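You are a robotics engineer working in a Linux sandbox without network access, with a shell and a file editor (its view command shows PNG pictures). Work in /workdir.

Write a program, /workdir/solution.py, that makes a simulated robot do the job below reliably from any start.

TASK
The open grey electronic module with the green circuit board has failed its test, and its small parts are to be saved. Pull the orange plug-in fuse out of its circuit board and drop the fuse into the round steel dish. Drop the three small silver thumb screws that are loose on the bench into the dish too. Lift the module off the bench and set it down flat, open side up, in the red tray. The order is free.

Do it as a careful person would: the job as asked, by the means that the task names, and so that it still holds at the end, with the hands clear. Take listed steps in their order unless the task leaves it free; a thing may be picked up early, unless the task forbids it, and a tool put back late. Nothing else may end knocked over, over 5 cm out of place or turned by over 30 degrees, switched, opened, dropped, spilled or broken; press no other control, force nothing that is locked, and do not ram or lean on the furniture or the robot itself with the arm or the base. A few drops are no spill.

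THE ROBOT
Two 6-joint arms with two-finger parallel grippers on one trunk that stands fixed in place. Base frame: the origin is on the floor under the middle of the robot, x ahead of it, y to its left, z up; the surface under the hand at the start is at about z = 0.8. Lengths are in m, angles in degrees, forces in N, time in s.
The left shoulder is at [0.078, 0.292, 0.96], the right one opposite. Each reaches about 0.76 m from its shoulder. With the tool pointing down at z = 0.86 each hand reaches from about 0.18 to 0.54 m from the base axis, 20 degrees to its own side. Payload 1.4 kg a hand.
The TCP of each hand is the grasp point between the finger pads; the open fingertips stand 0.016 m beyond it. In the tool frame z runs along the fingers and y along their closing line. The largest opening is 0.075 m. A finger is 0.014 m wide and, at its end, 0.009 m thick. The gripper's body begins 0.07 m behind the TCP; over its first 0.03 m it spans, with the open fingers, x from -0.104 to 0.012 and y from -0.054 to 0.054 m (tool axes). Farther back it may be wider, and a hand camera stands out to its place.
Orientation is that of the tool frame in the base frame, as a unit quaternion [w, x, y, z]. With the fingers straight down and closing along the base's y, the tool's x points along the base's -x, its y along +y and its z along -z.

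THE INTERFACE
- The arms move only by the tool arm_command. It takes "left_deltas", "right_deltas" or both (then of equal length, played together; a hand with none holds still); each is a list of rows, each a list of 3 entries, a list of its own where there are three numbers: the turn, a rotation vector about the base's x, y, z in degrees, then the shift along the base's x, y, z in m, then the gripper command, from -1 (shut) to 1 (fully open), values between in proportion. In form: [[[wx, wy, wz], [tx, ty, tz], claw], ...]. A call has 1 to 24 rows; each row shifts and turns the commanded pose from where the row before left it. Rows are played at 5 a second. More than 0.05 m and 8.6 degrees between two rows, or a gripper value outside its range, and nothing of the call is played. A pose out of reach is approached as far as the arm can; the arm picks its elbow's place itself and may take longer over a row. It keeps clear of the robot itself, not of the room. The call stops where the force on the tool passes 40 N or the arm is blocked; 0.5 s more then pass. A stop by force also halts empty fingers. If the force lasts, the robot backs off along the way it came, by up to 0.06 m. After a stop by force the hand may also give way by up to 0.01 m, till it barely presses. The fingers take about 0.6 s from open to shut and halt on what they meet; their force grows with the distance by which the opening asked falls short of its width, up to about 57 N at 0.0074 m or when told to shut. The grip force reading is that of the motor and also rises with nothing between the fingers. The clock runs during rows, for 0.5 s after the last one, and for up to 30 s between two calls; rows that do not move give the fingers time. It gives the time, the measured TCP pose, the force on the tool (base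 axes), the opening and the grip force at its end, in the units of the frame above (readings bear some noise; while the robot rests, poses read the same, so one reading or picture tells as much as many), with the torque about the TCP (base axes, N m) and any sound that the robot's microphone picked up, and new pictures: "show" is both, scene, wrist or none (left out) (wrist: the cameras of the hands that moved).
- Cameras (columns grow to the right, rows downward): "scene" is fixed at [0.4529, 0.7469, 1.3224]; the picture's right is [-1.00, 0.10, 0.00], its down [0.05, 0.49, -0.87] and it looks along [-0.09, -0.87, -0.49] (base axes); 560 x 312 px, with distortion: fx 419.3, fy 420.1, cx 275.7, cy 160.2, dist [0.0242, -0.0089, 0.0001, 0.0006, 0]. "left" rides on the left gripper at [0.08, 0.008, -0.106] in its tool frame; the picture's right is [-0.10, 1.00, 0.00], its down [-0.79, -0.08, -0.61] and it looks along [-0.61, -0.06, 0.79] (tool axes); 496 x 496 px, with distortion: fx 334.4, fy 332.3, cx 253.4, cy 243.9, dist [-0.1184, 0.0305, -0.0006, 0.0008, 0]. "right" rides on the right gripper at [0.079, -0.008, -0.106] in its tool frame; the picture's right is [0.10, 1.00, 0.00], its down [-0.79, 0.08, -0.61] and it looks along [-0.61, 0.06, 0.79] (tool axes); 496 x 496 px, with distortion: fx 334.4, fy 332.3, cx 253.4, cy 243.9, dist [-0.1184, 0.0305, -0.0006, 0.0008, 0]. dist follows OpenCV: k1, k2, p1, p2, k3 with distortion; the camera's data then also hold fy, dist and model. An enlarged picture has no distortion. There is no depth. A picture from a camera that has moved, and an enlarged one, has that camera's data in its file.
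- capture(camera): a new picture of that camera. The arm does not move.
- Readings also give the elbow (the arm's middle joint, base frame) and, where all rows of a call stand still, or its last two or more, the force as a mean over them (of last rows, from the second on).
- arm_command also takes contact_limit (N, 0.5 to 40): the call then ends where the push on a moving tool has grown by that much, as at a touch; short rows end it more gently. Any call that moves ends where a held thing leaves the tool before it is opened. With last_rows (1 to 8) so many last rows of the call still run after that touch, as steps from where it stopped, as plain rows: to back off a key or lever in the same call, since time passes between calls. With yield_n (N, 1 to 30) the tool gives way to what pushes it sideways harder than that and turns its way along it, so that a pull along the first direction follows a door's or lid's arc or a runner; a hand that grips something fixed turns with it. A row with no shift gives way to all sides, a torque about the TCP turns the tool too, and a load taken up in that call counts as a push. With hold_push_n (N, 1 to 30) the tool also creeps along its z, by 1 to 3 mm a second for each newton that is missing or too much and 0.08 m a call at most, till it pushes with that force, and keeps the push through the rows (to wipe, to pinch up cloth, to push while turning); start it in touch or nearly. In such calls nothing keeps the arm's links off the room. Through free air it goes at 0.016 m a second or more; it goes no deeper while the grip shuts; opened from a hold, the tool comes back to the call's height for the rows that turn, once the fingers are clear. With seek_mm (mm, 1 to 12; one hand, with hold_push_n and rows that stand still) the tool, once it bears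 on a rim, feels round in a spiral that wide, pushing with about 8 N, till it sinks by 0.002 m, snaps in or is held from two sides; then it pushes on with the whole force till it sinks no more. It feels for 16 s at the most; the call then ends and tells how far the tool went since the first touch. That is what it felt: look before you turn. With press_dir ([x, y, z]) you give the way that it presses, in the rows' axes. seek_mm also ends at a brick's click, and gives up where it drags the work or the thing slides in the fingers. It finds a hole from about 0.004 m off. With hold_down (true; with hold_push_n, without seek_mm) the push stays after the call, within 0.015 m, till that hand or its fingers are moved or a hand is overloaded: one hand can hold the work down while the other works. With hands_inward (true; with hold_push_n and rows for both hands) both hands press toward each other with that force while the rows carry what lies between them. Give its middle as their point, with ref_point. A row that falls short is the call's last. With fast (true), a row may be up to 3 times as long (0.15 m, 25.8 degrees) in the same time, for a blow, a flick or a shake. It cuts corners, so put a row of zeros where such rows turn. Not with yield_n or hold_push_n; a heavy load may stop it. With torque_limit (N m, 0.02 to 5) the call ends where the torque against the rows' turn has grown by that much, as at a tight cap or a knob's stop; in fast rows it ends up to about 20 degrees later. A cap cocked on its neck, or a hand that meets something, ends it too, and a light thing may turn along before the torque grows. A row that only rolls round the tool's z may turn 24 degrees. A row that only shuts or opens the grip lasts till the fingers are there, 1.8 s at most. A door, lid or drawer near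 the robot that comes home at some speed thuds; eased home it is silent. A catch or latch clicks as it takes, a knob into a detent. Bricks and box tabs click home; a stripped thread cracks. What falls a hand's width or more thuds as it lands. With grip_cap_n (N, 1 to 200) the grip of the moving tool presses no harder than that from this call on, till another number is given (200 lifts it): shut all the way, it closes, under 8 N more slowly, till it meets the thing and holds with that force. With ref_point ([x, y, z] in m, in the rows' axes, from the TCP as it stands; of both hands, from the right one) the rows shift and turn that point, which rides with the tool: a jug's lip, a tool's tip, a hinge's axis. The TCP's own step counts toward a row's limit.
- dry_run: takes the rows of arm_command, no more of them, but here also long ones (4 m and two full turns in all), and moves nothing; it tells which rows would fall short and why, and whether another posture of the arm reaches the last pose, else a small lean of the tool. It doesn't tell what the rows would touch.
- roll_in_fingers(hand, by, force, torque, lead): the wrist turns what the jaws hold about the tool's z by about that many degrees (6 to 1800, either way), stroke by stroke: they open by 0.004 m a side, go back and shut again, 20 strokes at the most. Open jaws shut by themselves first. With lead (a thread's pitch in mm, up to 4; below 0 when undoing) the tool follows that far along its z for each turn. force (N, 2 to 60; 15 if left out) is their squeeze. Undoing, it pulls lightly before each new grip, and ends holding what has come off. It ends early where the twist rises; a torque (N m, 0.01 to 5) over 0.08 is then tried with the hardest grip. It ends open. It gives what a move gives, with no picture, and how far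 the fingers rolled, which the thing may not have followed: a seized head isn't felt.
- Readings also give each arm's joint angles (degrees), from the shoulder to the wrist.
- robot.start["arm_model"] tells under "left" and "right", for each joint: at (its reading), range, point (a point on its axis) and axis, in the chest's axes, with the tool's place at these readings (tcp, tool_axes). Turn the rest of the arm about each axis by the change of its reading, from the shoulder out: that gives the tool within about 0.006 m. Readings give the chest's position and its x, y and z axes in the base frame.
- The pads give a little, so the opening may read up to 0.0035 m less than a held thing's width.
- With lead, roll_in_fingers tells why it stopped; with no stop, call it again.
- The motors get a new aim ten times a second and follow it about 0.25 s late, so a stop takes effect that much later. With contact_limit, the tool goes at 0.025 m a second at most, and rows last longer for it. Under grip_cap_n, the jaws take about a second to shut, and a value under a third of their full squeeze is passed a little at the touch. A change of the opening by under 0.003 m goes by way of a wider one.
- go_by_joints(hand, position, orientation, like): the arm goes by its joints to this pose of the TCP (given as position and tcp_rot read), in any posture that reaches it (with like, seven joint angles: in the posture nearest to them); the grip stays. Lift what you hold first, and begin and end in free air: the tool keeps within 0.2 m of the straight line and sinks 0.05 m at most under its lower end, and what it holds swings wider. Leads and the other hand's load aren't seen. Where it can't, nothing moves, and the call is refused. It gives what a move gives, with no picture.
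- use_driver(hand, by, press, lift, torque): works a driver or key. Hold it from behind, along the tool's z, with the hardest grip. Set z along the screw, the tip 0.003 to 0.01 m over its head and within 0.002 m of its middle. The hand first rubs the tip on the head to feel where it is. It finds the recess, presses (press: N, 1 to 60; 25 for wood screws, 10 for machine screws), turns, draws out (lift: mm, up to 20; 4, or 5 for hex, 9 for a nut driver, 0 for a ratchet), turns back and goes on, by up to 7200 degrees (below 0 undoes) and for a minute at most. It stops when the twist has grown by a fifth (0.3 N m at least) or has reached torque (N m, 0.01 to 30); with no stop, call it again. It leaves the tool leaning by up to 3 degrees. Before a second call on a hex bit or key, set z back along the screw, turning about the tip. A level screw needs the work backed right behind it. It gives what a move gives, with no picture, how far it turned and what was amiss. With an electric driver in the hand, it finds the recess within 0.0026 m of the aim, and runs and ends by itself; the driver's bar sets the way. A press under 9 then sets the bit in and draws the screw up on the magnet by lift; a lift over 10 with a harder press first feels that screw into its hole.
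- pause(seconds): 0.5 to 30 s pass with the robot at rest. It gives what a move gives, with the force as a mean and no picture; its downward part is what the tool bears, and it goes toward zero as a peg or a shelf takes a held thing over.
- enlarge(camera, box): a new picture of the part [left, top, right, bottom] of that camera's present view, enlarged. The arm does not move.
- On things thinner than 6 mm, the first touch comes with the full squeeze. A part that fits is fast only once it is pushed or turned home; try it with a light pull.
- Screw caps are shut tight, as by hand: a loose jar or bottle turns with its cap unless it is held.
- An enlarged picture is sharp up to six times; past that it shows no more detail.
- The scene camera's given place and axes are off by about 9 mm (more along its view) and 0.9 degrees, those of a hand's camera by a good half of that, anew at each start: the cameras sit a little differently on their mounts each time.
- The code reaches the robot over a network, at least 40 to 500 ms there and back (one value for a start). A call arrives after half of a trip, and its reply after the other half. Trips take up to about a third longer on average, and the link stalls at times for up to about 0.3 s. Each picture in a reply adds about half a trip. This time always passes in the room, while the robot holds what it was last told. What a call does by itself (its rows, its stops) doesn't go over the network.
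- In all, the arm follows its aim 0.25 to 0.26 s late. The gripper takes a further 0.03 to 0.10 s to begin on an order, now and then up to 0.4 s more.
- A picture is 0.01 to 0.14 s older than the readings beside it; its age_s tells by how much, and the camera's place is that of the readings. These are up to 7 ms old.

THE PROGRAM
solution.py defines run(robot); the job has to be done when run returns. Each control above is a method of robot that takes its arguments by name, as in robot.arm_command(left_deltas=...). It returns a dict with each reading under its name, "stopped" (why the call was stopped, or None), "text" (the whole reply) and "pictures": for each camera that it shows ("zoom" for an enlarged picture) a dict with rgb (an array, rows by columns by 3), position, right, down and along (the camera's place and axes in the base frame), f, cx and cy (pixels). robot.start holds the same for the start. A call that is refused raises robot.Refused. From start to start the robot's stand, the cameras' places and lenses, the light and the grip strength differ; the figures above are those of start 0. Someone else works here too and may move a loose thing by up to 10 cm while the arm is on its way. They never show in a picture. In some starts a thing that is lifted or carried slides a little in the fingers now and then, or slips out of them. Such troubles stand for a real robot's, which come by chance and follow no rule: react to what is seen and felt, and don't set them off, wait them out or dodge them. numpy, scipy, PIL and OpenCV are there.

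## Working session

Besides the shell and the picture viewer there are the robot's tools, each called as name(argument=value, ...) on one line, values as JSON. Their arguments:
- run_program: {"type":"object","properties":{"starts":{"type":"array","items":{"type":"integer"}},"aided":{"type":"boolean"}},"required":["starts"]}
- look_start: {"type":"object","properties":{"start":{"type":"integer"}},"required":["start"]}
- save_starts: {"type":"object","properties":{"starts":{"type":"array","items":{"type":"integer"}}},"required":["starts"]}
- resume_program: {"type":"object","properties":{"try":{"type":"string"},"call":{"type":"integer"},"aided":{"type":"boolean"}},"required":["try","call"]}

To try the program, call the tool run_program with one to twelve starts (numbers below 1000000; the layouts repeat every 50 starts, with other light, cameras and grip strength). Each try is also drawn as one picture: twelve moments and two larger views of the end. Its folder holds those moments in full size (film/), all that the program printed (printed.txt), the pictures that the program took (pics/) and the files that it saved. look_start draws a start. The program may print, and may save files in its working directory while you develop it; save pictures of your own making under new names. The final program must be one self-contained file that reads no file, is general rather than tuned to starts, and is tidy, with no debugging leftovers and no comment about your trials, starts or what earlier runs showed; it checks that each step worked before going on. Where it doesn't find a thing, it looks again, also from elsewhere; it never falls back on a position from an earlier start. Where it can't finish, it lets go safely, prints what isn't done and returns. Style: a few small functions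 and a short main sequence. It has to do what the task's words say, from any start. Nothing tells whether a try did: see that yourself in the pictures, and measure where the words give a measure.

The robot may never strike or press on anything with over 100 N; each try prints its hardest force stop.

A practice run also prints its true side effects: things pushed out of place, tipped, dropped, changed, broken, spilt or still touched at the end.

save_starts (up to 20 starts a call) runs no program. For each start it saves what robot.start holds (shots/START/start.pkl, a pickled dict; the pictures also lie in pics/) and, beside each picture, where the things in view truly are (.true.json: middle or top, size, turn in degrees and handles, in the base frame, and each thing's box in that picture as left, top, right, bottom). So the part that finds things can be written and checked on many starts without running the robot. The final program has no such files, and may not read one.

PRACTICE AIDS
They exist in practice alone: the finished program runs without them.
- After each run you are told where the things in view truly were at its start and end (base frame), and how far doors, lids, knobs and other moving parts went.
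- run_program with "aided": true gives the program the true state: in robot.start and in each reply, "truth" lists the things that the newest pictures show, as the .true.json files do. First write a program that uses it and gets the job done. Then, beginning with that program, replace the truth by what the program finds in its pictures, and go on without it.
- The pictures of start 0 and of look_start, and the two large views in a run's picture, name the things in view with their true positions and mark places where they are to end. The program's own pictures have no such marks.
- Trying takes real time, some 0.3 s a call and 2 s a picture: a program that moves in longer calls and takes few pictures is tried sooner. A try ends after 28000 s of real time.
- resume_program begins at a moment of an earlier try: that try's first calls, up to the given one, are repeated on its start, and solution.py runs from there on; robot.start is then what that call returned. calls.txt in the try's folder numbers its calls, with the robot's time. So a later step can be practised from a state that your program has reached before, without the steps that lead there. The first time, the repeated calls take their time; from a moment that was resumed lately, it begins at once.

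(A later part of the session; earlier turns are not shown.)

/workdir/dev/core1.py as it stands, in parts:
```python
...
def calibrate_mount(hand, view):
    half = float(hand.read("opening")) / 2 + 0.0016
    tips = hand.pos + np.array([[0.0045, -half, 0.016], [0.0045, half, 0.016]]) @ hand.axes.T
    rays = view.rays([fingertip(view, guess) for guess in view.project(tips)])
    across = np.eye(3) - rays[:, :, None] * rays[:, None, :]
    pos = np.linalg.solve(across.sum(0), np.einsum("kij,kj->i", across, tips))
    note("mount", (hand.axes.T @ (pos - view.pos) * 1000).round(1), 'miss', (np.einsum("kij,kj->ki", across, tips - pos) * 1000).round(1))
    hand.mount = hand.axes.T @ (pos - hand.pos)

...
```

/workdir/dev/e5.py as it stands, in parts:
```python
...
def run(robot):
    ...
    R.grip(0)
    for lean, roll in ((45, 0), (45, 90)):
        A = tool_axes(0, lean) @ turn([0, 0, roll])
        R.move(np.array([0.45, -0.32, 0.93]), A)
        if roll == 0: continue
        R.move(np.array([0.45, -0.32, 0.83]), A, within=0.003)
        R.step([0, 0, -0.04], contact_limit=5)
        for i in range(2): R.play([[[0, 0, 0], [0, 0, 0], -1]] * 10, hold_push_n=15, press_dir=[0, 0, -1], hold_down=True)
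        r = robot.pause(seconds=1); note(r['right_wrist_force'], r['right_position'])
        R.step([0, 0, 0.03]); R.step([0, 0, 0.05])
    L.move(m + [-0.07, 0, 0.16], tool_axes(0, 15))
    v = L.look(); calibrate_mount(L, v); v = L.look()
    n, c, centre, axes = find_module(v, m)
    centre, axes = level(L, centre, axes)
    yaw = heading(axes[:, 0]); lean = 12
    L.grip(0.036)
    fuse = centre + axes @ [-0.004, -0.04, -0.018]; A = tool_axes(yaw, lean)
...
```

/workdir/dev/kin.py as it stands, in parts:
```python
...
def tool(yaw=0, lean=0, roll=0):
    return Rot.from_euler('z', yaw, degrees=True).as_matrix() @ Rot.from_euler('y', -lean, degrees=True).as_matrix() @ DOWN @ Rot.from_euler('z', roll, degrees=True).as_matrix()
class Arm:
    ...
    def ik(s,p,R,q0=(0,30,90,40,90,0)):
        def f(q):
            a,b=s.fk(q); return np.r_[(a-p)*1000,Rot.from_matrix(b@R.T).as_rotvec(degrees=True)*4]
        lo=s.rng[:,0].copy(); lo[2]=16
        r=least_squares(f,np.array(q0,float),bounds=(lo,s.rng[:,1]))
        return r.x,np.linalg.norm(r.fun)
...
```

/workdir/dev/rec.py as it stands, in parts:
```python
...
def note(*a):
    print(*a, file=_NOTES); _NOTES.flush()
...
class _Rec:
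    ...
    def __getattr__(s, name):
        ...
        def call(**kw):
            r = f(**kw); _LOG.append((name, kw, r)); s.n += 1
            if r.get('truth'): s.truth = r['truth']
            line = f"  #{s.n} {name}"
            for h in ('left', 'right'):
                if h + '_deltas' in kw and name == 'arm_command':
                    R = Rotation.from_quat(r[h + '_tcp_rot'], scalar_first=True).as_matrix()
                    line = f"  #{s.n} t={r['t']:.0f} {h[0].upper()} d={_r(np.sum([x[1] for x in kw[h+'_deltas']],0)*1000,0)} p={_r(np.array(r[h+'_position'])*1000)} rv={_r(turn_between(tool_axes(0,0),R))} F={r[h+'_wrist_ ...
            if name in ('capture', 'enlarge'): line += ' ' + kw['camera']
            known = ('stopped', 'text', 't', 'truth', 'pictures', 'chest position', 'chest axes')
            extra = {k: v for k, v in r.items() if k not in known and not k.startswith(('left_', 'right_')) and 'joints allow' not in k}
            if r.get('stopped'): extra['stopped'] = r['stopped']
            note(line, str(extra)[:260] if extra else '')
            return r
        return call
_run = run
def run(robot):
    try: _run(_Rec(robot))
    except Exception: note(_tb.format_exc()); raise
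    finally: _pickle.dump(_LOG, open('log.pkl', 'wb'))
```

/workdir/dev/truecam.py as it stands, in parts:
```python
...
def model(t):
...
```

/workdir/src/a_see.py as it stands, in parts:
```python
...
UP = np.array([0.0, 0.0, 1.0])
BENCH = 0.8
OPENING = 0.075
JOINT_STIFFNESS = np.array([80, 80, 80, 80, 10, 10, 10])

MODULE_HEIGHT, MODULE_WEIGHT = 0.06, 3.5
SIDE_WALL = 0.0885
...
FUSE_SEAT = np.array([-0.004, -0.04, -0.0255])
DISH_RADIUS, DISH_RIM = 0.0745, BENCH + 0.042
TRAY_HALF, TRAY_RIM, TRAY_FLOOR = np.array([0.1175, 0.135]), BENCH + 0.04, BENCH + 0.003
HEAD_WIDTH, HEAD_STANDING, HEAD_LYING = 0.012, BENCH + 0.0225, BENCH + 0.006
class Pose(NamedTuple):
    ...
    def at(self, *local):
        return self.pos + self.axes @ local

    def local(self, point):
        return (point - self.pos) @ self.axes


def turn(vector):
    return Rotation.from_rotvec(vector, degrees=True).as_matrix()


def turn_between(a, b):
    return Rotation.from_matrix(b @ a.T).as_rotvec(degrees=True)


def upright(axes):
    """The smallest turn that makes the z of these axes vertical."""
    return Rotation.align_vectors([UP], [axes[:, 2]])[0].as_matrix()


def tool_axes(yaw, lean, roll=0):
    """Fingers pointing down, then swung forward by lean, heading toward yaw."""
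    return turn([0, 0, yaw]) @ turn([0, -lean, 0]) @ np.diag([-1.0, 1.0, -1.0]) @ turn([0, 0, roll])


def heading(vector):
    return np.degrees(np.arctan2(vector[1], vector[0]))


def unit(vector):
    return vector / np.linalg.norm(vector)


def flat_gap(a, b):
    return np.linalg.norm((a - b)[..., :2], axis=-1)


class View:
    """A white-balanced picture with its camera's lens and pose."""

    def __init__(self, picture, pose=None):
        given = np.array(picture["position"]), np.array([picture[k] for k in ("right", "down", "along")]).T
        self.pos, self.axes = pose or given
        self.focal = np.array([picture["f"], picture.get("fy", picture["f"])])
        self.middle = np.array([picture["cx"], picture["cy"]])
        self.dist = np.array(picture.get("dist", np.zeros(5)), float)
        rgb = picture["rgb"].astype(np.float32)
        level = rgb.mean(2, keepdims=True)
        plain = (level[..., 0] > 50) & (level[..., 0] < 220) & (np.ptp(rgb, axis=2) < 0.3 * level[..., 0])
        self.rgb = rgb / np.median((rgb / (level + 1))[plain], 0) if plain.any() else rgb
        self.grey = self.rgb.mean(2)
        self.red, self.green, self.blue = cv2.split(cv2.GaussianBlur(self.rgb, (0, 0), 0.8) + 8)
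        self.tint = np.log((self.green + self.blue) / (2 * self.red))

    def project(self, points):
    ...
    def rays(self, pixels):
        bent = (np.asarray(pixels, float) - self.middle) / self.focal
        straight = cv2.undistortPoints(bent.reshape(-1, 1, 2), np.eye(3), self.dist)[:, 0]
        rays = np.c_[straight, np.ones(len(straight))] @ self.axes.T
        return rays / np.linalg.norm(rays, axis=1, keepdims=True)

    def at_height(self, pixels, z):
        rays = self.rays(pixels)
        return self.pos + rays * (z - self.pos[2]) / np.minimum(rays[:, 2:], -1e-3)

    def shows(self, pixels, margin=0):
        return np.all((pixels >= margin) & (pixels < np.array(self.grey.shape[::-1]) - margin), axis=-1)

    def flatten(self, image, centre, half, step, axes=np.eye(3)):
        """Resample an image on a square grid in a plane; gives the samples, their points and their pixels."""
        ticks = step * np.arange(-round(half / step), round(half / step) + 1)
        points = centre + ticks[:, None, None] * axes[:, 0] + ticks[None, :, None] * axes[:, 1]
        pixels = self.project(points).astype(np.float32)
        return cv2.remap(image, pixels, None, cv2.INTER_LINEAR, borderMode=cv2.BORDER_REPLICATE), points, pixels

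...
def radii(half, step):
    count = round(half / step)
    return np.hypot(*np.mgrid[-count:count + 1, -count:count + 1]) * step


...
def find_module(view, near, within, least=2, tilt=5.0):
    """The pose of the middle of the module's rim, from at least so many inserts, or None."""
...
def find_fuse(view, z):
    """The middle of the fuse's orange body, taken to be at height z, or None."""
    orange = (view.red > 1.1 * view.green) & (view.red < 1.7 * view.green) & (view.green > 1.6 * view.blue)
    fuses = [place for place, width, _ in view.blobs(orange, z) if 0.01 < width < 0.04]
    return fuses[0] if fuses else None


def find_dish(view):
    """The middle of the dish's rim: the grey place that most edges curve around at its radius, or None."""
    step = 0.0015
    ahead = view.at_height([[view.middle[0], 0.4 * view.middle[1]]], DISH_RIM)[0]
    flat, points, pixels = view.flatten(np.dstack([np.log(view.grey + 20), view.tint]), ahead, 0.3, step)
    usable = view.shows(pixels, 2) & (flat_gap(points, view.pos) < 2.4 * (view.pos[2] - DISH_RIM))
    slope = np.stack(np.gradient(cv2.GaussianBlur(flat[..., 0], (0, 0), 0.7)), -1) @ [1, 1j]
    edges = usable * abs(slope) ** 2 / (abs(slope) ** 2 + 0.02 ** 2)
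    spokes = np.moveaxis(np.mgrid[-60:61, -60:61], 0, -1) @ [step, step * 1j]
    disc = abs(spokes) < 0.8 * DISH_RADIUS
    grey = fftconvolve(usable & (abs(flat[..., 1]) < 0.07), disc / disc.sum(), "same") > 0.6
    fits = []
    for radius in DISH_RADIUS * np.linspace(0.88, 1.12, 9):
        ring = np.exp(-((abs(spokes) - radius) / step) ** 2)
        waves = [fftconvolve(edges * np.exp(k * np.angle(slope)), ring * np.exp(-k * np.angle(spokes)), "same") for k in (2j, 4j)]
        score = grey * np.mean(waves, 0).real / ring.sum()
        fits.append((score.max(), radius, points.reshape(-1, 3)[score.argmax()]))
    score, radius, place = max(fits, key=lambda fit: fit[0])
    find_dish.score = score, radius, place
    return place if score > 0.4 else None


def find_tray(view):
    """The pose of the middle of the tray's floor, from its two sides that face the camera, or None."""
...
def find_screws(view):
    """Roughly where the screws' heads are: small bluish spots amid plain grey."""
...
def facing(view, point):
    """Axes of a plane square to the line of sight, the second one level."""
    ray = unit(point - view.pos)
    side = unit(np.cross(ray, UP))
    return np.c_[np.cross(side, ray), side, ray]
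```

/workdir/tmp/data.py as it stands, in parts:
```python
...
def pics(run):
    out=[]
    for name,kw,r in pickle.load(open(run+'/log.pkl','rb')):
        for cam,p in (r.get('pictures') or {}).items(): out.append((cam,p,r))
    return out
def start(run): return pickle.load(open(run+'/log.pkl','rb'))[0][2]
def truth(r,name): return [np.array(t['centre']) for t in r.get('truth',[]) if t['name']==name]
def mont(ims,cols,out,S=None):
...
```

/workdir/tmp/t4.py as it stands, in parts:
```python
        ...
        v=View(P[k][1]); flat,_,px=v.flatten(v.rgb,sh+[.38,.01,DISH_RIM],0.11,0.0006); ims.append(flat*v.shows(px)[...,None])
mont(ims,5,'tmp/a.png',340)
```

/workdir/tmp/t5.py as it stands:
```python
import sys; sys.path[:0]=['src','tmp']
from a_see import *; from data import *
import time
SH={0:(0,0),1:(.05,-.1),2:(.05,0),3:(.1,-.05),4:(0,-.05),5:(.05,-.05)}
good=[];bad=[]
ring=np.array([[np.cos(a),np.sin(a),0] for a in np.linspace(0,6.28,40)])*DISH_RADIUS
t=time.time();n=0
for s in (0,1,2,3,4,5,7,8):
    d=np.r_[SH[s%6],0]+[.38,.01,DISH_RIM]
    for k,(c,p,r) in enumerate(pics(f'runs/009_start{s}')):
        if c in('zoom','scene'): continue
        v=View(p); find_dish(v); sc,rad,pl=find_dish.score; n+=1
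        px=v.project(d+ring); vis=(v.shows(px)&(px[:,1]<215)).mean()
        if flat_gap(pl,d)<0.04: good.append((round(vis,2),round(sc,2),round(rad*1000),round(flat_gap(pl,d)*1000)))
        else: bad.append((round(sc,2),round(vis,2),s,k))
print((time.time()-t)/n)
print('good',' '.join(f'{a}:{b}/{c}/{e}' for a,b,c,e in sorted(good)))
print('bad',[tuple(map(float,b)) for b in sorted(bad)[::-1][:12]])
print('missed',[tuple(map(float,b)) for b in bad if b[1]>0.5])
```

```bash
cd /workdir && cat > tmp/reach.py <<'E'
import sys; sys.path.insert(0,'dev')
from kin import *
st=pickle.load(open('/workdir/shots/0/start.pkl','rb')); L=Arm(st,'left')
for z in (0.81,0.92,0.95,1.03,1.06,1.09,1.12):
    out=[]
    for r in (0.2,0.25,0.3,0.35,0.4,0.45,0.5,0.55,0.6,0.65,0.7,0.73):
        ok=[l for l in range(-10,75,3) if L.ik(np.array([0.06+r,0.3,z]),tool(0,l))[1]<0.5]
        out.append(f'{r}:{min(ok)}..{max(ok)}' if ok else f'{r}:-')
    print(z,' '.join(out))
E
python tmp/reach.py
cat > tmp/t6.py <<'E'
import sys; sys.path[:0]=['src','tmp']
from a_see import *; from data import *
def fingertip(image, guess):
    left, top = np.round(guess).astype(int) - (28, 28)
    window = cv2.GaussianBlur(image, (0, 0), 0.6)[top:top + 68, left:left + 57]
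    dark = np.percentile(window[-10:], 12)
    mask = cv2.morphologyEx((window < dark * 1.25 + 14).astype(np.uint8), cv2.MORPH_OPEN, np.ones((2, 2)))
    labels = cv2.connectedComponents(mask)[1]
    rows, cols = np.nonzero(labels == np.bincount(labels[-1], labels[-1] > 0).argmax())
    return np.array([cols[rows <= rows.min() + 1].mean() + left, rows.min() - 1.0 + top])
ims=[]
for s in (0,1,2,3,4,5,7,8):
  for side in ('left','right'):
    st=start(f'runs/009_start{s}'); P=[p for c,p,r in pics(f'runs/009_start{s}') if c==side][:6]
    v=View(P[0]); tool=Pose(np.array(st[side+'_position']),Rotation.from_quat(st[side+'_tcp_rot'],scalar_first=True).as_matrix())
    tips=np.array([tool.at(0.0045,k*(0.0375+0.0016),0.016) for k in(-1,1)]); b=0; o=''
    for p in P:
        b=np.maximum(b,View(p).rgb.max(2)); px=[fingertip(b,g) for g in v.project(tips)]; rays=v.rays(px)
        across=np.eye(3)-rays[:,:,None]*rays[:,None,:]; pos=np.linalg.solve(across.sum(0),np.einsum('kij,kj->i',across,tips))
        o+=' %s m%.1f'%(str(((pos-v.pos)@tool.axes*1000).round().astype(int).tolist()).replace(' ',''),np.linalg.norm(across[0]@(tips[0]-pos))*1000)
    print(s,side[0],o)
    for q in px: q=np.round(q).astype(int); c=b[q[1]-15:q[1]+25,q[0]-20:q[0]+20].copy(); c[15,20]=255; ims.append(c)
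mont(ims,16,'tmp/a.png',120)
E
python tmp/t6.py
```

```text
0.81 0.2:-10..38 0.25:-10..47 0.3:-10..62 0.35:-10..68 0.4:-10..74 0.45:-7..74 0.5:5..74 0.55:17..74 0.6:29..74 0.65:41..74 0.7:53..74 0.73:65..74
0.92 0.2:-10..65 0.25:-10..68 0.3:-10..74 0.35:-10..74 0.4:-4..74 0.45:2..74 0.5:14..74 0.55:23..74 0.6:35..74 0.65:47..74 0.7:59..74 0.73:68..74
0.95 0.2:-10..71 0.25:-10..74 0.3:-10..74 0.35:-7..74 0.4:-1..74 0.45:8..74 0.5:17..74 0.55:26..74 0.6:38..74 0.65:50..74 0.7:62..74 0.73:71..74
1.03 0.2:-1..74 0.25:-1..74 0.3:2..74 0.35:8..74 0.4:11..74 0.45:17..74 0.5:26..74 0.55:38..74 0.6:47..74 0.65:56..74 0.7:68..74 0.73:-
1.06 0.2:8..74 0.25:8..74 0.3:8..74 0.35:11..74 0.4:17..74 0.45:23..74 0.5:32..74 0.55:41..74 0.6:50..74 0.65:62..74 0.7:71..74 0.73:-
1.09 0.2:17..74 0.25:14..74 0.3:17..74 0.35:17..74 0.4:23..74 0.45:29..74 0.5:35..74 0.55:44..74 0.6:56..74 0.65:65..74 0.7:- 0.73:-
1.12 0.2:26..74 0.25:23..74 0.3:23..74 0.35:23..74 0.4:29..74 0.45:35..74 0.5:41..74 0.55:50..74 0.6:59..74 0.65:68..74 0.7:- 0.73:-
0 l  [-2,-2,0] m0.4 [-3,-3,3] m0.1
0 r  [-6,-7,11] m0.4 [-6,-7,11] m0.2 [-6,-7,11] m0.2 [-6,-7,11] m0.2 [-6,-7,11] m0.2 [-6,-7,11] m0.2
1 l  [-7,-1,-6] m3.4 [-14,-6,8] m2.7
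1 r  [-1,0,-1] m0.3 [-1,0,-1] m0.3 [-1,0,-1] m0.3 [-1,0,-1] m0.3 [-1,0,-1] m0.3 [-1,0,-1] m0.1
2 l  [-1,0,2] m0.4 [-1,0,2] m0.2
2 r  [3,-4,-1] m0.4 [2,-4,-1] m0.4 [2,-4,-1] m0.4 [2,-4,-1] m0.4 [3,-4,-1] m0.6 [3,-4,-1] m0.6
3 l  [-16,-7,15] m4.1 [-16,-7,15] m4.1
3 r  [4,4,-3] m0.2 [4,4,-2] m0.1 [4,4,-2] m0.1 [4,4,-3] m0.2 [4,4,-2] m0.1 [4,4,-2] m0.1
4 l  [4,-1,5] m0.7 [5,-1,4] m0.6
4 r  [0,1,-3] m0.4 [0,1,-3] m0.2 [0,1,-3] m0.2 [0,1,-3] m0.2 [0,1,-3] m0.2 [0,1,-2] m0.4
5 l  [-4,3,6] m0.4 [-4,3,6] m0.2
5 r  [12,6,-22] m4.2 [6,1,-6] m0.6 [6,1,-6] m0.6 [6,1,-6] m0.6 [6,1,-5] m0.4 [6,1,-5] m0.2
7 l  [0,-5,-15] m5.4 [-5,-8,-6] m5.1
7 r  [-2,0,11] m0.0 [-2,0,11] m0.0 [-2,0,11] m0.0 [-2,0,11] m0.0 [-2,0,11] m0.0 [-2,0,11] m0.2
8 l  [-15,-1,13] m4.0 [-3,5,1] m0.4
8 r  [8,-3,-11] m0.2 [8,-4,-12] m0.0 [8,-4,-12] m0.0 [8,-4,-12] m0.0 [8,-4,-12] m0.0 [8,-4,-12] m0.0
```

View /workdir/tmp/a.png

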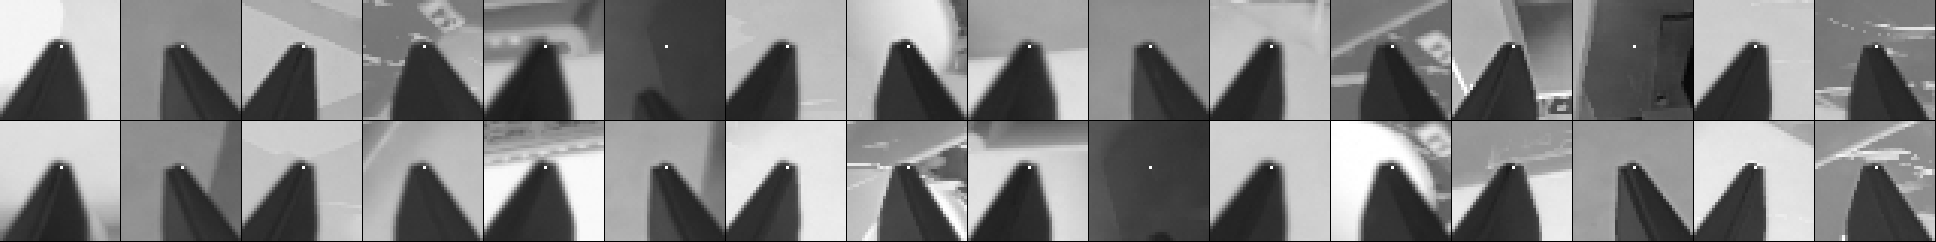

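```bash
cd /workdir && python - <<'E'
s=open('src/a_see.py').read()
s=s.replace('''    step = 0.0015
    ahead''','''    step = 0.002
    ahead''').replace("ahead, 0.3, step)","ahead, 0.28, step)").replace("np.mgrid[-60:61, -60:61]","np.mgrid[-44:45, -44:45]")
s=s.replace("np.linspace(0.88, 1.12, 9)","np.linspace(0.9, 1.08, 7)").replace("(0, 0), 0.7)), -1) @ [1, 1j]","(0, 0), 0.6)), -1) @ [1, 1j]")
s=s.replace("np.exp(-((abs(spokes) - radius) / step) ** 2)","np.exp(-((abs(spokes) - radius) / 0.0016) ** 2)")
s+='''

def measure_screw(view, near):
    """From a close picture: the middle of a screw's head, ranged by its width, and the way its shank points."""
    step = 0.0002
    flat, points, _ = view.flatten(np.dstack([view.tint, view.grey]), near, 0.03, step, facing(view, near))
    radius = radii(0.03, step)
    inside, around = (np.median(flat[zone], 0) for zone in (radius < 0.004, abs(radius - 0.012) < 0.002))
    head = cv2.morphologyEx((flat[..., 0] > (inside[0] + around[0]) / 2).astype(np.uint8), cv2.MORPH_CLOSE, np.ones((11, 11)))
    head = part_at_middle(cv2.morphologyEx(head, cv2.MORPH_OPEN, cv2.getStructuringElement(cv2.MORPH_ELLIPSE, (29, 29))))
    if inside[0] - around[0] < 0.05 or not head.any():
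        return None
    middle = points[head].mean(0)
    whole = points[part_at_middle(cv2.dilate(head.astype(np.uint8), np.ones((9, 9))) | (flat[..., 1] < 0.72 * around[1]))]
    end = whole[np.linalg.norm(whole - middle, axis=1).argmax()]
    along = unit(end - middle)
    width = np.sum(abs((points[head] - middle) @ along) < 0.002) * step ** 2 / 0.004
    middle = view.pos + (middle - view.pos) * HEAD_WIDTH / width
    note('   screw', middle, 'w', round(width * 1000, 2), 'len', np.linalg.norm(end - points[head].mean(0)).round(4))
    return middle, view.at_height([view.project(end)], middle[2] - 0.0045)[0] - middle


def part_at_middle(mask):
    labels = label(mask)[0]
    return (labels == labels[len(labels) // 2, len(labels) // 2]) & (labels > 0)


def find_fingertip(image, guess):
    """The top of the dark finger that rises from below toward the guessed pixel."""
    left, top = np.round(guess).astype(int) - 28
    window = cv2.GaussianBlur(image, (0, 0), 0.6)[top:top + 68, left:left + 57]
    dark = window < np.percentile(window[-10:], 12) * 1.25 + 14
    labels = label(cv2.morphologyEx(dark.astype(np.uint8), cv2.MORPH_OPEN, np.ones((2, 2))))[0]
    rows, cols = np.nonzero(labels == np.bincount(labels[-1], labels[-1] > 0).argmax())
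    return np.array([cols[rows <= rows.min() + 1].mean() + left, rows.min() - 1.0 + top])
'''
open('src/a_see.py','w').write(s)
E
python tmp/t5.py
cat > src/b_hand.py <<'E'


class Setback(Exception):
    """A step did not work out and has to be begun afresh."""


def require(condition, trouble):
    if not condition:
        raise Setback(trouble)


def found(thing, name):
    require(thing is not None, f"{name} is not to be seen")
    return thing


class Hand:
    """One arm with its gripper and camera. Poses are the readings, put right by what the camera has shown."""

    def __init__(self, robot, side, readings):
        self.robot, self.side, self.readings = robot, side, readings
        self.model = robot.start["arm_model"][side]
        self.shoulder = np.array(self.model["point"][0])
        self.twist, self.rise, self.mount = np.eye(3), 0.0, np.zeros(3)
        self.claw, self.taken_at, self.levelled = 1.0, None, False
        self.first_view, self.first_pose = View(robot.start["pictures"][side]), self.pose
        self.brightest = self.first_view.rgb.max(2)

    def read(self, name):
        return np.array(self.readings[f"{self.side}_{name}"])

    def frames(self):
        """The tool's axes as read, and as they would be without the last joint's roll."""
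        axes = Rotation.from_quat(self.read("tcp_rot"), scalar_first=True).as_matrix()
        return axes, axes @ turn([0, 0, self.read("joint angles")[-1]])

    @property
    def pose(self):
        axes, unrolled = self.frames()
        return Pose(self.read("position") + UP * self.rise, unrolled @ self.twist @ unrolled.T @ axes)

    def view(self, picture):
        given, (pos, axes) = camera_pose(picture), self.pose
        fix = axes @ self.frames()[0].T
        return View(picture, Pose(pos + fix @ (given.pos - self.read("position")) + axes @ self.mount, fix @ given.axes))

    def look(self):
        view = self.view(self.robot.capture(camera=self.side)["pictures"][self.side])
        if not self.levelled:
            self.brightest = np.maximum(self.brightest, view.rgb.max(2))
        return view

    def zoom(self, view, point, half):
        """An enlarged picture of what the present view shows within half of a point."""
        pixel, span = view.project(point), half * view.focal / np.linalg.norm(point - view.pos)
        require(view.shows(pixel), "the thing to look at is out of view")
        box = np.clip([pixel - span, pixel + span], 0, np.array(view.grey.shape[::-1]) - 1)
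        return self.view(self.robot.enlarge(camera=self.side, box=box.round().astype(int).ravel().tolist())["pictures"]["zoom"])

    def find_mount(self):
        """The open fingertips, dark in every picture so far, tell where the camera really sits."""
        view = self.first_view
        tips = np.array([self.first_pose.at(0.0045, way * (OPENING / 2 + 0.0016), 0.016) for way in (-1, 1)])
        rays = view.rays([find_fingertip(self.brightest, guess) for guess in view.project(tips)])
        across = np.eye(3) - rays[:, :, None] * rays[:, None, :]
        pos = np.linalg.solve(across.sum(0), np.einsum("kij,kj->i", across, tips))
        sound = np.linalg.norm(across[0] @ (tips[0] - pos)) < 0.001 and np.linalg.norm(pos - view.pos) < 0.025
        note('   mount', self.side, (pos - view.pos) @ self.first_pose.axes * 1000, np.linalg.norm(across[0] @ (tips[0] - pos)) * 1000)
        if sound:
            self.mount = (pos - view.pos) @ self.first_pose.axes
        return sound

    def level(self, module):
        """The module, flat on the bench, tells how the hand's tilt and height differ from the readings."""
        fix, pos, unrolled = upright(module.axes), self.pose.pos, self.frames()[1]
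        self.twist = unrolled.T @ fix @ unrolled @ self.twist
        self.rise += BENCH + MODULE_HEIGHT - (pos + fix @ (module.pos - pos))[2]
        self.levelled = True
        note('   level', self.side, turn_between(np.eye(3), self.twist), self.rise)

    def step(self, shift=np.zeros(3), spin=np.zeros(3), pace=0.03):
        count = int(np.clip(np.ceil(max(np.linalg.norm(shift) / pace, np.linalg.norm(spin) / 7)), 1, 24))
        rows = [[(spin / count).tolist(), (shift / count).tolist(), self.claw]] * count
        reply = self.robot.arm_command(**{f"{self.side}_deltas": rows})
        self.readings.update(reply)
        require(not reply["stopped"], f"the {self.side} arm was stopped: {reply['stopped']}")

    def move(self, pos, axes=None, within=0.012, pace=0.03):
        """Go to a pose, and make up for what the soft joints leave, but never by so much as to shove."""
        axes = self.pose.axes if axes is None else axes
        made_up = np.zeros(3)
        for _ in range(5):
            self.step(pos - self.pose.pos, turn_between(self.pose.axes, axes), pace)
            made_up += pos - self.pose.pos
            if np.linalg.norm(pos - self.pose.pos) < within or np.linalg.norm(made_up) > 0.035:
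                break
        require(np.linalg.norm(pos - self.pose.pos) < within + 0.015, f"the {self.side} hand did not get to its place")

    def travel(self, pos, axes, within=0.012, pace=0.03):
        """Go to a pose by a way that leads over the things on the bench."""
        if flat_gap(pos, self.pose.pos) > 0.025:
            self.lift_clear(pace)
            if pos[2] < CLEAR_HEIGHT:
                self.move(np.r_[pos[:2], CLEAR_HEIGHT], axes, pace=pace)
        self.move(pos, axes, within, pace)

    def lift_clear(self, pace=0.03):
        if self.pose.pos[2] < CLEAR_HEIGHT - 0.012:
            self.move(np.r_[self.pose.pos[:2], CLEAR_HEIGHT], pace=pace)

    def park(self):
        self.travel(np.array([0.28, 1.15 * self.shoulder[1], 1.0]), tool_axes(0, 15), within=0.03)

    def bearing(self, point):
        return heading(point - self.shoulder)

    def lean_for(self, point):
        """How far the fingers have to swing forward to work at a point."""
        return np.interp(flat_gap(point, self.shoulder), [0.465, 0.655], [12, 54])

    def survey(self, point, yaw=None):
        """Look from high up, with a point in the part of the picture that the fingers leave free."""
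        yaw = self.bearing(point) if yaw is None else yaw
        lean = np.interp(flat_gap(point, self.shoulder), [0.35, 0.78], [14, 38])
        axes, height = tool_axes(yaw, lean), 1.0 + 0.0022 * lean
        camera = axes @ self.first_pose.local(self.first_view.pos)
        ahead = (height + camera[2] - point[2]) * np.tan(np.radians([lean + 2, lean + 29])).mean()
        pos = point - camera - turn([0, 0, yaw]) @ [ahead, 0, 0]
        self.travel(np.r_[pos[:2], height], axes, within=0.03)
        return self.look()

    def open(self, width):
        self.claw, self.taken_at = 2 * width / OPENING - 1, None
        self.step()

    def take(self, least, most, name):
        self.claw, self.taken_at = -1.0, self.pose
        self.step()
        require(least < self.read("opening") < most, f"the fingers did not shut on {name}")

    def holds(self):
        return self.taken_at is not None and self.read("opening") > 0.0012

    def chain(self, angles):
        """How the tool is turned and shifted from the model's at these joint angles, and each joint's line."""
        rot, off, lines = np.eye(3), np.zeros(3), []
        for at, point, axis, angle in zip(self.model["at"], np.array(self.model["point"]), np.array(self.model["axis"]), angles):
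            lines.append((rot @ point + off, rot @ axis))
            spin = turn(axis * (angle - at))
            off, rot = off + rot @ (point - spin @ point), rot @ spin
        return rot @ self.model["tcp"] + off, rot, lines

    def strain(self, force, lever=np.zeros(3)):
        """The shift and turn to command so that the soft joints exert a force without the tool wandering."""
        angles = self.read("joint angles")
        tcp, rot, lines = self.chain(angles)
        torques = np.array([np.cross(axis, tcp + lever - point) @ force for point, axis in lines])
        bent_tcp, bent_rot, _ = self.chain(angles + np.degrees(torques / JOINT_STIFFNESS))
        return bent_tcp - tcp, turn_between(rot, bent_rot)
E
python - <<'E'
s=open('/workdir/src/a_see.py').read()
s=s.replace('''        given = np.array(picture["position"]), np.array([picture[k] for k in ("right", "down", "along")]).T
        self.pos, self.axes = pose or given
''','''        self.pos, self.axes = pose or camera_pose(picture)
''').replace('''class View:''','''def camera_pose(picture):
    return Pose(np.array(picture["position"]), np.array([picture[name] for name in ("right", "down", "along")]).T)


class View:''').replace("OPENING = 0.075\n","CLEAR_HEIGHT = BENCH + 0.115\nOPENING = 0.075\n")
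open('/workdir/src/a_see.py','w').write(s)
E
cat > src/c_job.py <<'E'


class Job:
    """The two hands, and where things were last seen."""

    def __init__(self, robot):
        readings = dict(robot.start)
        self.left, self.right = self.hands = Hand(robot, "left", readings), Hand(robot, "right", readings)
        self.places = {}
        self.screws_dropped = 0

    def search(self, hand, name, finder, height, yaw=None):
        """Look where a thing was last seen and then all over the work area, until it is seen from a good place."""
        known = [self.places[name]] if name in self.places else []
        for aim in known + [np.r_[spot, height] for spot in SEARCH_SPOTS[name]]:
            for _ in range(3):
                view = hand.survey(aim, yaw)
                place = finder(view)
                note('   search', hand.side, name, aim, place)
                if place is None:
                    break
                self.places[name] = np.r_[place[:2], height]
                if flat_gap(place, aim) < 0.04:
                    return view, self.places[name]
                aim = self.places[name]
        raise Setback(f"the {name} is not to be seen")

    def survey_dish(self, hand):
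        return self.search(hand, "dish", find_dish, DISH_RIM)

    def survey_module(self, hand, least=3):
        view, near = self.search(hand, "module", find_board, BENCH + MODULE_HEIGHT, 0 if hand is self.left else None)
        module = found(find_module(hand.zoom(view, near, 0.15), near, 0.08, least), "the module's rim")
        self.places["module"] = module.pos
        note('   module', hand.side, module.pos, turn_between(np.eye(3), module.axes))
        return module


SEARCH_SPOTS = {
    "module": [(0.44, 0.17), (0.44, 0.03), (0.36, 0.26), (0.58, 0.15), (0.36, -0.05)],
    "dish": [(0.43, -0.04), (0.4, 0.08), (0.42, -0.16), (0.56, -0.04), (0.32, -0.04)],
    "tray": [(0.68, 0.07), (0.62, 0.2), (0.66, -0.06), (0.55, 0.07)],
}


def get_bearings(job):
    """Set each hand's readings right by its own fingertips and by the module."""
    for hand, other in (job.hands[::-1], job.hands):
        if not hand.levelled:
            other.park()
            job.survey_dish(hand)
            job.survey_module(hand)
            require(hand.find_mount(), f"the {hand.side} fingertips are not to be seen")
            hand.level(job.survey_module(hand, least=4))


def close_in(hand, module, goal, heights):
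    """Come down toward a pose that is given in the module's axes, finding the module anew at each height."""
    for height in heights:
        hand.travel(module.at(*goal.pos) + UP * height, module.axes @ goal.axes, within=0.004)
        view = hand.look()
        module = found(find_module(view, module.pos, 0.025, tilt=1.0), "the module")
        note('   track', hand.side, module.pos, turn_between(np.eye(3), module.axes))
    return module, view


def hold_module_down(hand, module):
    """Lay the shut fingers across the rim beside the fuse and press lightly."""
    axes = tool_axes(60, 42, 90)
    goal = Pose(np.array([-0.025, 0.011 - SIDE_WALL, 0]) - 0.016 * axes[:, 2], axes)
    hand.open(0)
    module, _ = close_in(hand, module, goal, (0.06, 0.02))
    hand.move(module.at(*goal.pos), within=0.004, pace=0.008)
    hand.step(-UP * 0.012, pace=0.006)
    hand.step(*hand.strain(-UP * 5), pace=0.01)
    note('   hold', (module.local(hand.pose.pos) - goal.pos) * 1000, truth('electronic module'))
    require(abs(module.local(hand.pose.pos) - goal.pos).max() < 0.012, "the holding hand missed the module's rim")
    return module


def pull_fuse(hand, module):
    axes = tool_axes(0, hand.lean_for(module.pos))
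    reach = np.array([0, 0, 0.0075]) - axes @ [-0.004, 0, 0.004]
    hand.open(0.036)
    module, view = close_in(hand, module, Pose(FUSE_SEAT + reach, axes), (0.055, 0.028))
    fuse = found(find_fuse(view, module.at(*FUSE_SEAT)[2]), "the fuse")
    note('   fuse', (module.local(fuse) - FUSE_SEAT) * 1000)
    require(flat_gap(fuse, module.at(*FUSE_SEAT)) < 0.008, "the fuse is not in its holder")
    hand.move(module.at(*FUSE_SEAT + reach), within=0.002, pace=0.01)
    hand.take(0.017, 0.025, "the fuse")
    start, axes = hand.pose
    for _ in range(8):
        hand.step(*hand.strain(UP * 2), pace=0.005)
        if hand.pose.pos[2] > start[2] + 0.012:
            break
    require(hand.pose.pos[2] > start[2] + 0.012, "the fuse does not come out")
    hand.move(start + UP * 0.04, axes, pace=0.015)


def drop_in_dish(job, hand):
    """Carry what the hand holds to the dish, make sure that it is still there, and let go just over its floor."""
    for _ in range(4):
        aim = job.places["dish"]
        axes = tool_axes(hand.bearing(aim), max(hand.lean_for(aim), 18))
        hand.travel(aim + UP * 0.08 - unit((aim - hand.shoulder) * [1, 1, 0]) * 0.03, axes, pace=0.02)
        dish = find_dish(hand.look())
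        note('   dish', aim, dish, find_dish.score[:2])
        if dish is not None and flat_gap(dish, aim) < 0.03:
            hand.travel(dish + UP * 0.005, axes, within=0.006, pace=0.02)
            require(hand.holds(), "the part slipped out on the way")
            job.places["dish"] = dish
            hand.open(0.036)
            hand.lift_clear()
            return
        job.survey_dish(hand)
    raise Setback("the dish does not stay in its place")


def save_fuse(job):
    left, right = job.hands
    module = job.survey_module(left)
    held = hold_module_down(right, job.survey_module(right))
    pull_fuse(left, module)
    after = found(find_module(right.look(), held.pos, 0.025, tilt=1.0), "the module")
    note('   after', (after.pos - held.pos) * 1000, truth('electronic module'), truth('plug-in fuse'))
    require(after.pos[2] < held.pos[2] + 0.015, "the module came up with the fuse")
    right.step(*right.strain(UP * 5))
    right.park()
    drop_in_dish(job, left)
    view, dish = job.survey_dish(left)
    require(flat_gap(found(find_fuse(view, BENCH + 0.01), "the fuse"), dish) < DISH_RADIUS, "the fuse missed the dish")


def grip_module(hand, module, lean):
    """Take the module by its left wall, a little on the near side of the middle, and lift it."""
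    goal = Pose(np.array([-0.018, SIDE_WALL, -0.013]), tool_axes(0, lean))
    hand.open(0.032)
    module, _ = close_in(hand, module, goal, (0.07, 0.04))
    hand.move(module.at(*goal.pos), within=0.003, pace=0.01)
    hand.take(0.0015, 0.008, "the module's wall")
    start, axes = hand.pose
    hand.step(*hand.strain(UP * MODULE_WEIGHT, module.pos - start), pace=0.008)
    note('   borne', truth('electronic module'))
    hand.move(start + UP * 0.07, axes, within=0.006, pace=0.012)
    note('   lifted', truth('electronic module'))
    return Pose(module.pos + hand.pose.pos - start, module.axes)


def steer_module(hand, module, goal, within):
    """Move the hand so that the module in it goes from the pose it was seen in to a goal."""
    pos, axes = hand.pose
    fix = goal.axes @ module.axes.T
    hand.move(goal.pos + fix @ (pos - module.pos), fix @ axes, within, pace=0.012)
    note('   steered', truth('electronic module'))


def watch_tray(job, near):
    """The tray, and the module expected at a place over it, as the right hand sees them."""
    view = job.right.look()
    tray = found(find_tray(view), "the tray")
    module = found(find_module(job.right.zoom(view, near, 0.15), near, 0.06, least=3), "the module")
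    note('   watch tray', tray.pos, turn_between(np.eye(3), tray.axes)[2].round(1), find_tray.size, 'module', tray.local(module.pos), turn_between(tray.axes, module.axes), truth('electronic module'), truth('reject tray'))
    return tray, module


def stow_module(job):
    left, right = job.hands
    view, _ = job.search(right, "tray", lambda view: getattr(find_tray(view), "pos", None), TRAY_RIM)
    tray = find_tray(view)
    module = grip_module(left, job.survey_module(left), left.lean_for(tray.at(-0.018, SIDE_WALL, 0)))
    for height in (0.065, 0.065, 0.045, 0.012):
        goal = Pose(tray.at(0, 0, MODULE_HEIGHT + height), tray.axes)
        steer_module(left, module, goal, 0.005)
        tray, module = watch_tray(job, goal.pos)
    shift, spin = left.strain(-UP * MODULE_WEIGHT, module.pos - left.pose.pos)
    left.step(UP * (TRAY_FLOOR + MODULE_HEIGHT - module.pos[2]), pace=0.005)
    left.step(shift, spin, pace=0.008)
    note('   down', truth('electronic module'))
    left.open(0.025)
    note('   open', truth('electronic module'))
    left.move(left.pose.pos + [-0.01, 0, 0.06], pace=0.015)
    left.park()
    watch_tray(job, tray.at(0, 0, MODULE_HEIGHT))


def look_at_screw(hand, near, within):
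    view = hand.look()
    screws = [screw for screw in find_screws(view) if flat_gap(screw, near) < within]
    require(screws, "the screw is no longer in its place")
    near = min(screws, key=lambda screw: flat_gap(screw, near))
    return found(measure_screw(hand.zoom(view, near, 0.035), near), "the screw")


def pick_screw(hand, screw):
    axes = tool_axes(hand.bearing(screw), hand.lean_for(screw))
    reach = -axes @ [-0.003, 0, 0.004]
    hand.open(0.032)
    for height, within in ((0.09, 0.04), (0.035, 0.015)):
        hand.travel(screw + reach + UP * height, axes, within=0.003 if height < 0.05 else 0.012)
        screw, shank = look_at_screw(hand, screw, within)
    hand.move(screw + reach, within=0.002, pace=0.01)
    note('   off', hand.pose.local(screw) * 1000); hand.look()
    hand.take(0.002, 0.03, "the screw")
    hand.look()


def save_screws(job):
    hand = job.right
    for _ in range(6):
        dish = job.survey_dish(hand)[1]
        loose = []
        for shift in ([0.03, -0.13, -0.02], [-0.03, -0.13, -0.02]):
            loose = loose or [screw for screw in find_screws(hand.survey(dish + shift)) if DISH_RADIUS < flat_gap(screw, dish) < 0.3]
        note('   loose', loose)
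        if not loose:
            break
        pick_screw(hand, min(loose, key=lambda screw: flat_gap(screw, hand.shoulder)))
        drop_in_dish(job, hand)
        job.screws_dropped += 1
    require(job.screws_dropped >= 3, "a screw is not to be seen")


def let_go(hand):
    """Put back what the hand still holds, and clear the bench."""
    if hand.holds():
        hand.travel(*hand.taken_at, pace=0.012)
    if hand.taken_at is not None:
        hand.open(0.032)
    hand.park()


def attempt(step, job, tries=4):
    for _ in range(tries):
        try:
            step(job)
            return True
        except Setback as trouble:
            print(f"{step.__name__}: {trouble}"[:160]); note('SETBACK', trouble)
            for hand in job.hands:
                let_go(hand)
    return False


def run(robot):
    job = Job(robot)
    for step in (get_bearings, save_fuse, stow_module, save_screws):
        note('==', step.__name__)
        if not attempt(step, job, 1):
            print("not done:", step.__name__)
    for hand in job.hands:
        hand.park()
E
python - <<'E'
s=open('/workdir/dev/rec.py').read()
if 'def truth' not in s:
    s=s.replace("_run = run\ndef run(robot):\n    try: _run(_Rec(robot))","_run = run\n_REC = []\ndef truth(name): return [(t['centre'], t['yaw'], t['tilt']) for t in (_REC[0].truth or []) if t['name'] == name]\ndef run(robot):\n    _REC.append(_Rec(robot))\n    try: _run(_REC[0])")
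    s=s.replace("if name in ('capture', 'enlarge'): line += ' ' + kw['camera']","if name in ('capture', 'enlarge'): line += ' ' + kw['camera']\n            r_ = r")
    s=s.replace("known = ('stopped',","known = ('taken', 'stops so far', 'stopped',")
open('/workdir/dev/rec.py','w').write(s)
E
cat > mk.sh <<'E'
#!/bin/sh
cd /workdir && cat src/a_see.py src/b_hand.py src/c_job.py dev/rec.py > solution.py && python -c "import ast;ast.parse(open('solution.py').read())"
E
chmod +x mk.sh; ./mk.sh
```

```text
0.5681759949241366
good 0.0:0.51/72/14 0.15:0.18/67/38 0.15:0.25/69/19 0.15:0.29/67/20 0.28:0.68/76/19 0.32:0.61/72/9 0.45:0.4/67/31 0.45:0.68/67/23 0.48:0.17/76/30 0.48:0.26/72/24 0.48:0.3/67/17 0.48:0.35/72/20 0.52:0.37/67/17 0.52:0.38/69/18 0.55:0.37/76/18 0.55:0.52/67/32 0.57:0.4/74/7 0.6:0.39/74/15 0.6:0.42/67/24 0.6:0.42/76/19 0.6:0.51/78/26 0.6:0.52/69/9 0.6:0.57/74/4 0.62:0.42/80/18 0.62:0.57/78/26 0.62:0.64/69/13 0.68:0.66/80/24 0.68:0.68/69/15 0.7:0.42/67/17 0.7:0.51/74/17 0.7:0.58/72/11 0.75:0.45/69/2 0.75:0.46/67/8 0.75:0.5/67/7 0.75:0.51/67/18 0.75:0.56/72/25 0.75:0.61/67/31 0.75:0.62/74/13 0.78:0.53/67/24 0.78:0.61/67/34 0.8:0.67/76/26 0.8:0.68/67/22 1.0:0.7/74/20 1.0:0.74/67/14 1.0:0.83/74/20
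bad [(0.47, 0.5, 2.0, 5.0), (0.34, 0.5, 5.0, 3.0), (0.34, 0.0, 3.0, 6.0), (0.33, 0.0, 4.0, 12.0), (0.33, 0.0, 3.0, 7.0), (0.33, 0.0, 0.0, 12.0), (0.32, 0.35, 4.0, 3.0), (0.32, 0.0, 1.0, 7.0), (0.31, 0.0, 1.0, 6.0), (0.3, 0.0, 8.0, 12.0), (0.3, 0.0, 8.0, 1.0), (0.3, 0.0, 2.0, 12.0)]
missed []
```

run_program(starts=[3,0], aided=true)

```text
start 3: the program crashed; ended at 65 s after 61 calls; force stops 0; side effects: module is still touched; picture: runs/010_start3/film.png
truly, at the start (base frame, m): electronic module middle [0.488, 0.17, 0.83], turned -90.0 degrees; plug-in fuse middle [0.496, 0.13, 0.828], turned -90.0 degrees; steel parts dish middle [0.48, -0.04, 0.821], turned -90.0 degrees; lid thumb screw middle [0.43, -0.17, 0.813], turned -90.0 degrees; lid thumb screw middle [0.51, -0.18, 0.813], turned -90.0 degrees; lid thumb screw middle [0.59, -0.16, 0.813], turned -90.0 degrees; reject tray middle [0.73, 0.07, 0.82], turned -90.0 degrees; left bench drawer middle [0.47, -0.15, 0.675], slid to 0.0 (shut 0.0, open 0.36)
truly, at the end (base frame, m): electronic module middle [0.49, 0.171, 0.83], turned -89.0 degrees; plug-in fuse middle [0.498, 0.131, 0.828], turned -89.0 degrees; steel parts dish middle [0.48, -0.04, 0.821], turned -90.0 degrees; lid thumb screw middle [0.43, -0.17, 0.813], turned -90.0 degrees; lid thumb screw middle [0.51, -0.18, 0.813], turned -90.0 degrees; lid thumb screw middle [0.59, -0.16, 0.813], turned -90.0 degrees; reject tray middle [0.73, 0.07, 0.82], turned -90.0 degrees
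truly, parts that move: left bench drawer slides from 0 (shut) to 360 (open) mm: 0 at the start, 0 to 0 on the way, 0 at the end
save_fuse: the module is not to be seen
Traceback (most recent call last):
  File "solution.py", line 680, in attempt
    step(job)
    ~~~~^^^^^
  File "solution.py", line 568, in save_fuse
    pull_fuse(left, module)
    ~~~~~~~~~^^^^^^^^^^^^^^
  File "solution.py", line 530, in pull_fuse
    module, view = close_in(hand, module, Pose(FUSE_SEAT + reach, axes), (0.055, 0.028))
                   ~~~~~~~~^^^^^^^^^^^^^^^^^^^^^^^^^^^^^^^^^^^^^^^^^^^^^^^^^^^^^^^^^^^^^
  File "solution.py", line 507, in close_in
    module = found(find_module(view, module.pos, 0.025, tilt=1.0), "the module")
  File "solution.py", line 299, in found
    require(thing is not None, f"{name} is not to be seen")
    ~~~~~~~^^^^^^^^^^^^^^^^^^^^^^^^^^^^^^^^^^^^^^^^^^^^^^^^
  File "solution.py", line 295, in require
    raise Setback(trouble)
<run_path>.Setback: the module is not to be seen

During handling of the above exception, another exception occurred:

Traceback (most recent call last):
  File "solution.py", line 730, in run
    try: _run(_REC[0])
         ~~~~^^^^^^^^^
  File "solution.py", line 693, in run
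    if not attempt(step, job, 1):
           ~~~~~~~^^^^^^^^^^^^^^
  File "solution.py", line 685, in attempt
    let_go(hand)
    ~~~~~~^^^^^^
  File "solution.py", line 674, in let_go
    hand.park()
    ~~~~~~~~~^^
  File "solution.py", line 398, in park
    self.travel(np.array([0.28, 1.15 * self.shoulder[1], 1.0]), tool_axes(0, 15), within=0.03)
    ~~~~~~~~~~~^^^^^^^^^^^^^^^^^^^^^^^^^^^^^^^^^^^^^^^^^^^^^^^^^^^^^^^^^^^^^^^^^^^^^^^^^^^^^^^
  File "solution.py", line 388, in travel
    self.lift_clear(pace)
    ~~~~~~~~~~~~~~~^^^^^^
  File "solution.py", line 395, in lift_clear
    self.move(np.r_[self.pose.pos[:2], CLEAR_HEIGHT], pace=pace)
    ~~~~~~~~~^^^^^^^^^^^^^^^^^^^^^^^^^^^^^^^^^^^^^^^^^^^^^^^^^^^
  File "solution.py", line 383, in move
    require(np.linalg.norm(pos - self.pose.pos) < within + 0.015, f"the {self.side} hand did not get to its place")
    ~~~~~~~^^^^^^^^^^^^^^^^^^^^^^^^^^^^^^^^^^^^^^^^^^^^^^^^^^^^^^^^^^^^^^^^^^^^^^^^^^^^^^^^^^^^^^^^^^^^^^^^^^^^^^^^
  File "solution.py", line 295, in require
    raise Setback(trouble)
<run_path>.Setback: the right hand did not get to its place

start 0: the program crashed; ended at 47 s after 43 calls; force stops 0; side effects: none; picture: runs/010_start0/film.png
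truly, at the start (base frame, m): electronic module middle [0.388, 0.22, 0.83], turned -90.0 degrees; plug-in fuse middle [0.396, 0.18, 0.828], turned -90.0 degrees; steel parts dish middle [0.38, 0.01, 0.821], turned -90.0 degrees; lid thumb screw middle [0.33, -0.12, 0.813], turned -90.0 degrees; lid thumb screw middle [0.41, -0.13, 0.813], turned -90.0 degrees; lid thumb screw middle [0.49, -0.11, 0.813], turned -90.0 degrees; reject tray middle [0.63, 0.12, 0.82], turned -90.0 degrees; left bench drawer middle [0.37, -0.1, 0.675], slid to 0.0 (shut 0.0, open 0.36); red nest clamp middle [0.61, -0.529, 1.022], turned to 95.0 degrees (shut -2.0, open 95.0); record card middle [0.53, -0.66, 0.8], turned -87.0 degrees; bench scale tare button middle [0.772, -0.411, 0.819], slid to -0.0 (shut 0.0, open 0.002); ink pad middle [0.81, -0.165, 0.808], turned -90.0 degrees; rubber stamp middle [0.68, -0.63, 0.839], turned -90.0 degrees
truly, at the end (base frame, m): electronic module middle [0.388, 0.22, 0.83], turned -90.0 degrees; plug-in fuse middle [0.396, 0.18, 0.828], turned -90.0 degrees; steel parts dish middle [0.38, 0.01, 0.821], turned -90.0 degrees; lid thumb screw middle [0.41, -0.13, 0.813], turned -90.0 degrees; lid thumb screw middle [0.49, -0.11, 0.813], turned -90.0 degrees; reject tray middle [0.63, 0.12, 0.82], turned -90.0 degrees
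truly, parts that move: left bench drawer slides from 0 (shut) to 360 (open) mm: 0 at the start, 0 to 0 on the way, 0 at the end; red nest clamp turns from -2 (shut) to 95 (open) degrees: 95 at the start, 95 to 95 on the way, 95 at the end; bench scale tare button slides from 0 (shut) to 2 (open) mm: -0 at the start, -0 to -0 on the way, -0 at the end
save_fuse: the holding hand missed the module's rim
Traceback (most recent call last):
  File "solution.py", line 680, in attempt
    step(job)
    ~~~~^^^^^
  File "solution.py", line 567, in save_fuse
    held = hold_module_down(right, job.survey_module(right))
  File "solution.py", line 522, in hold_module_down
    require(abs(module.local(hand.pose.pos) - goal.pos).max() < 0.012, "the holding hand missed the module's rim")
    ~~~~~~~^^^^^^^^^^^^^^^^^^^^^^^^^^^^^^^^^^^^^^^^^^^^^^^^^^^^^^^^^^^^^^^^^^^^^^^^^^^^^^^^^^^^^^^^^^^^^^^^^^^^^^^
  File "solution.py", line 295, in require
    raise Setback(trouble)
<run_path>.Setback: the holding hand missed the module's rim

During handling of the above exception, another exception occurred:

Traceback (most recent call last):
  File "solution.py", line 730, in run
    try: _run(_REC[0])
         ~~~~^^^^^^^^^
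  File "solution.py", line 693, in run
    if not attempt(step, job, 1):
           ~~~~~~~^^^^^^^^^^^^^^
  File "solution.py", line 685, in attempt
    let_go(hand)
    ~~~~~~^^^^^^
  File "solution.py", line 674, in let_go
    hand.park()
    ~~~~~~~~~^^
  File "solution.py", line 398, in park
    self.travel(np.array([0.28, 1.15 * self.shoulder[1], 1.0]), tool_axes(0, 15), within=0.03)
    ~~~~~~~~~~~^^^^^^^^^^^^^^^^^^^^^^^^^^^^^^^^^^^^^^^^^^^^^^^^^^^^^^^^^^^^^^^^^^^^^^^^^^^^^^^
  File "solution.py", line 388, in travel
    self.lift_clear(pace)
    ~~~~~~~~~~~~~~~^^^^^^
  File "solution.py", line 395, in lift_clear
    self.move(np.r_[self.pose.pos[:2], CLEAR_HEIGHT], pace=pace)
    ~~~~~~~~~^^^^^^^^^^^^^^^^^^^^^^^^^^^^^^^^^^^^^^^^^^^^^^^^^^^
  File "solution.py", line 383, in move
    require(np.linalg.norm(pos - self.pose.pos) < within + 0.015, f"the {self.side} hand did not get to its place")
    ~~~~~~~^^^^^^^^^^^^^^^^^^^^^^^^^^^^^^^^^^^^^^^^^^^^^^^^^^^^^^^^^^^^^^^^^^^^^^^^^^^^^^^^^^^^^^^^^^^^^^^^^^^^^^^^
  File "solution.py", line 295, in require
    raise Setback(trouble)
<run_path>.Setback: the right hand did not get to its place
```

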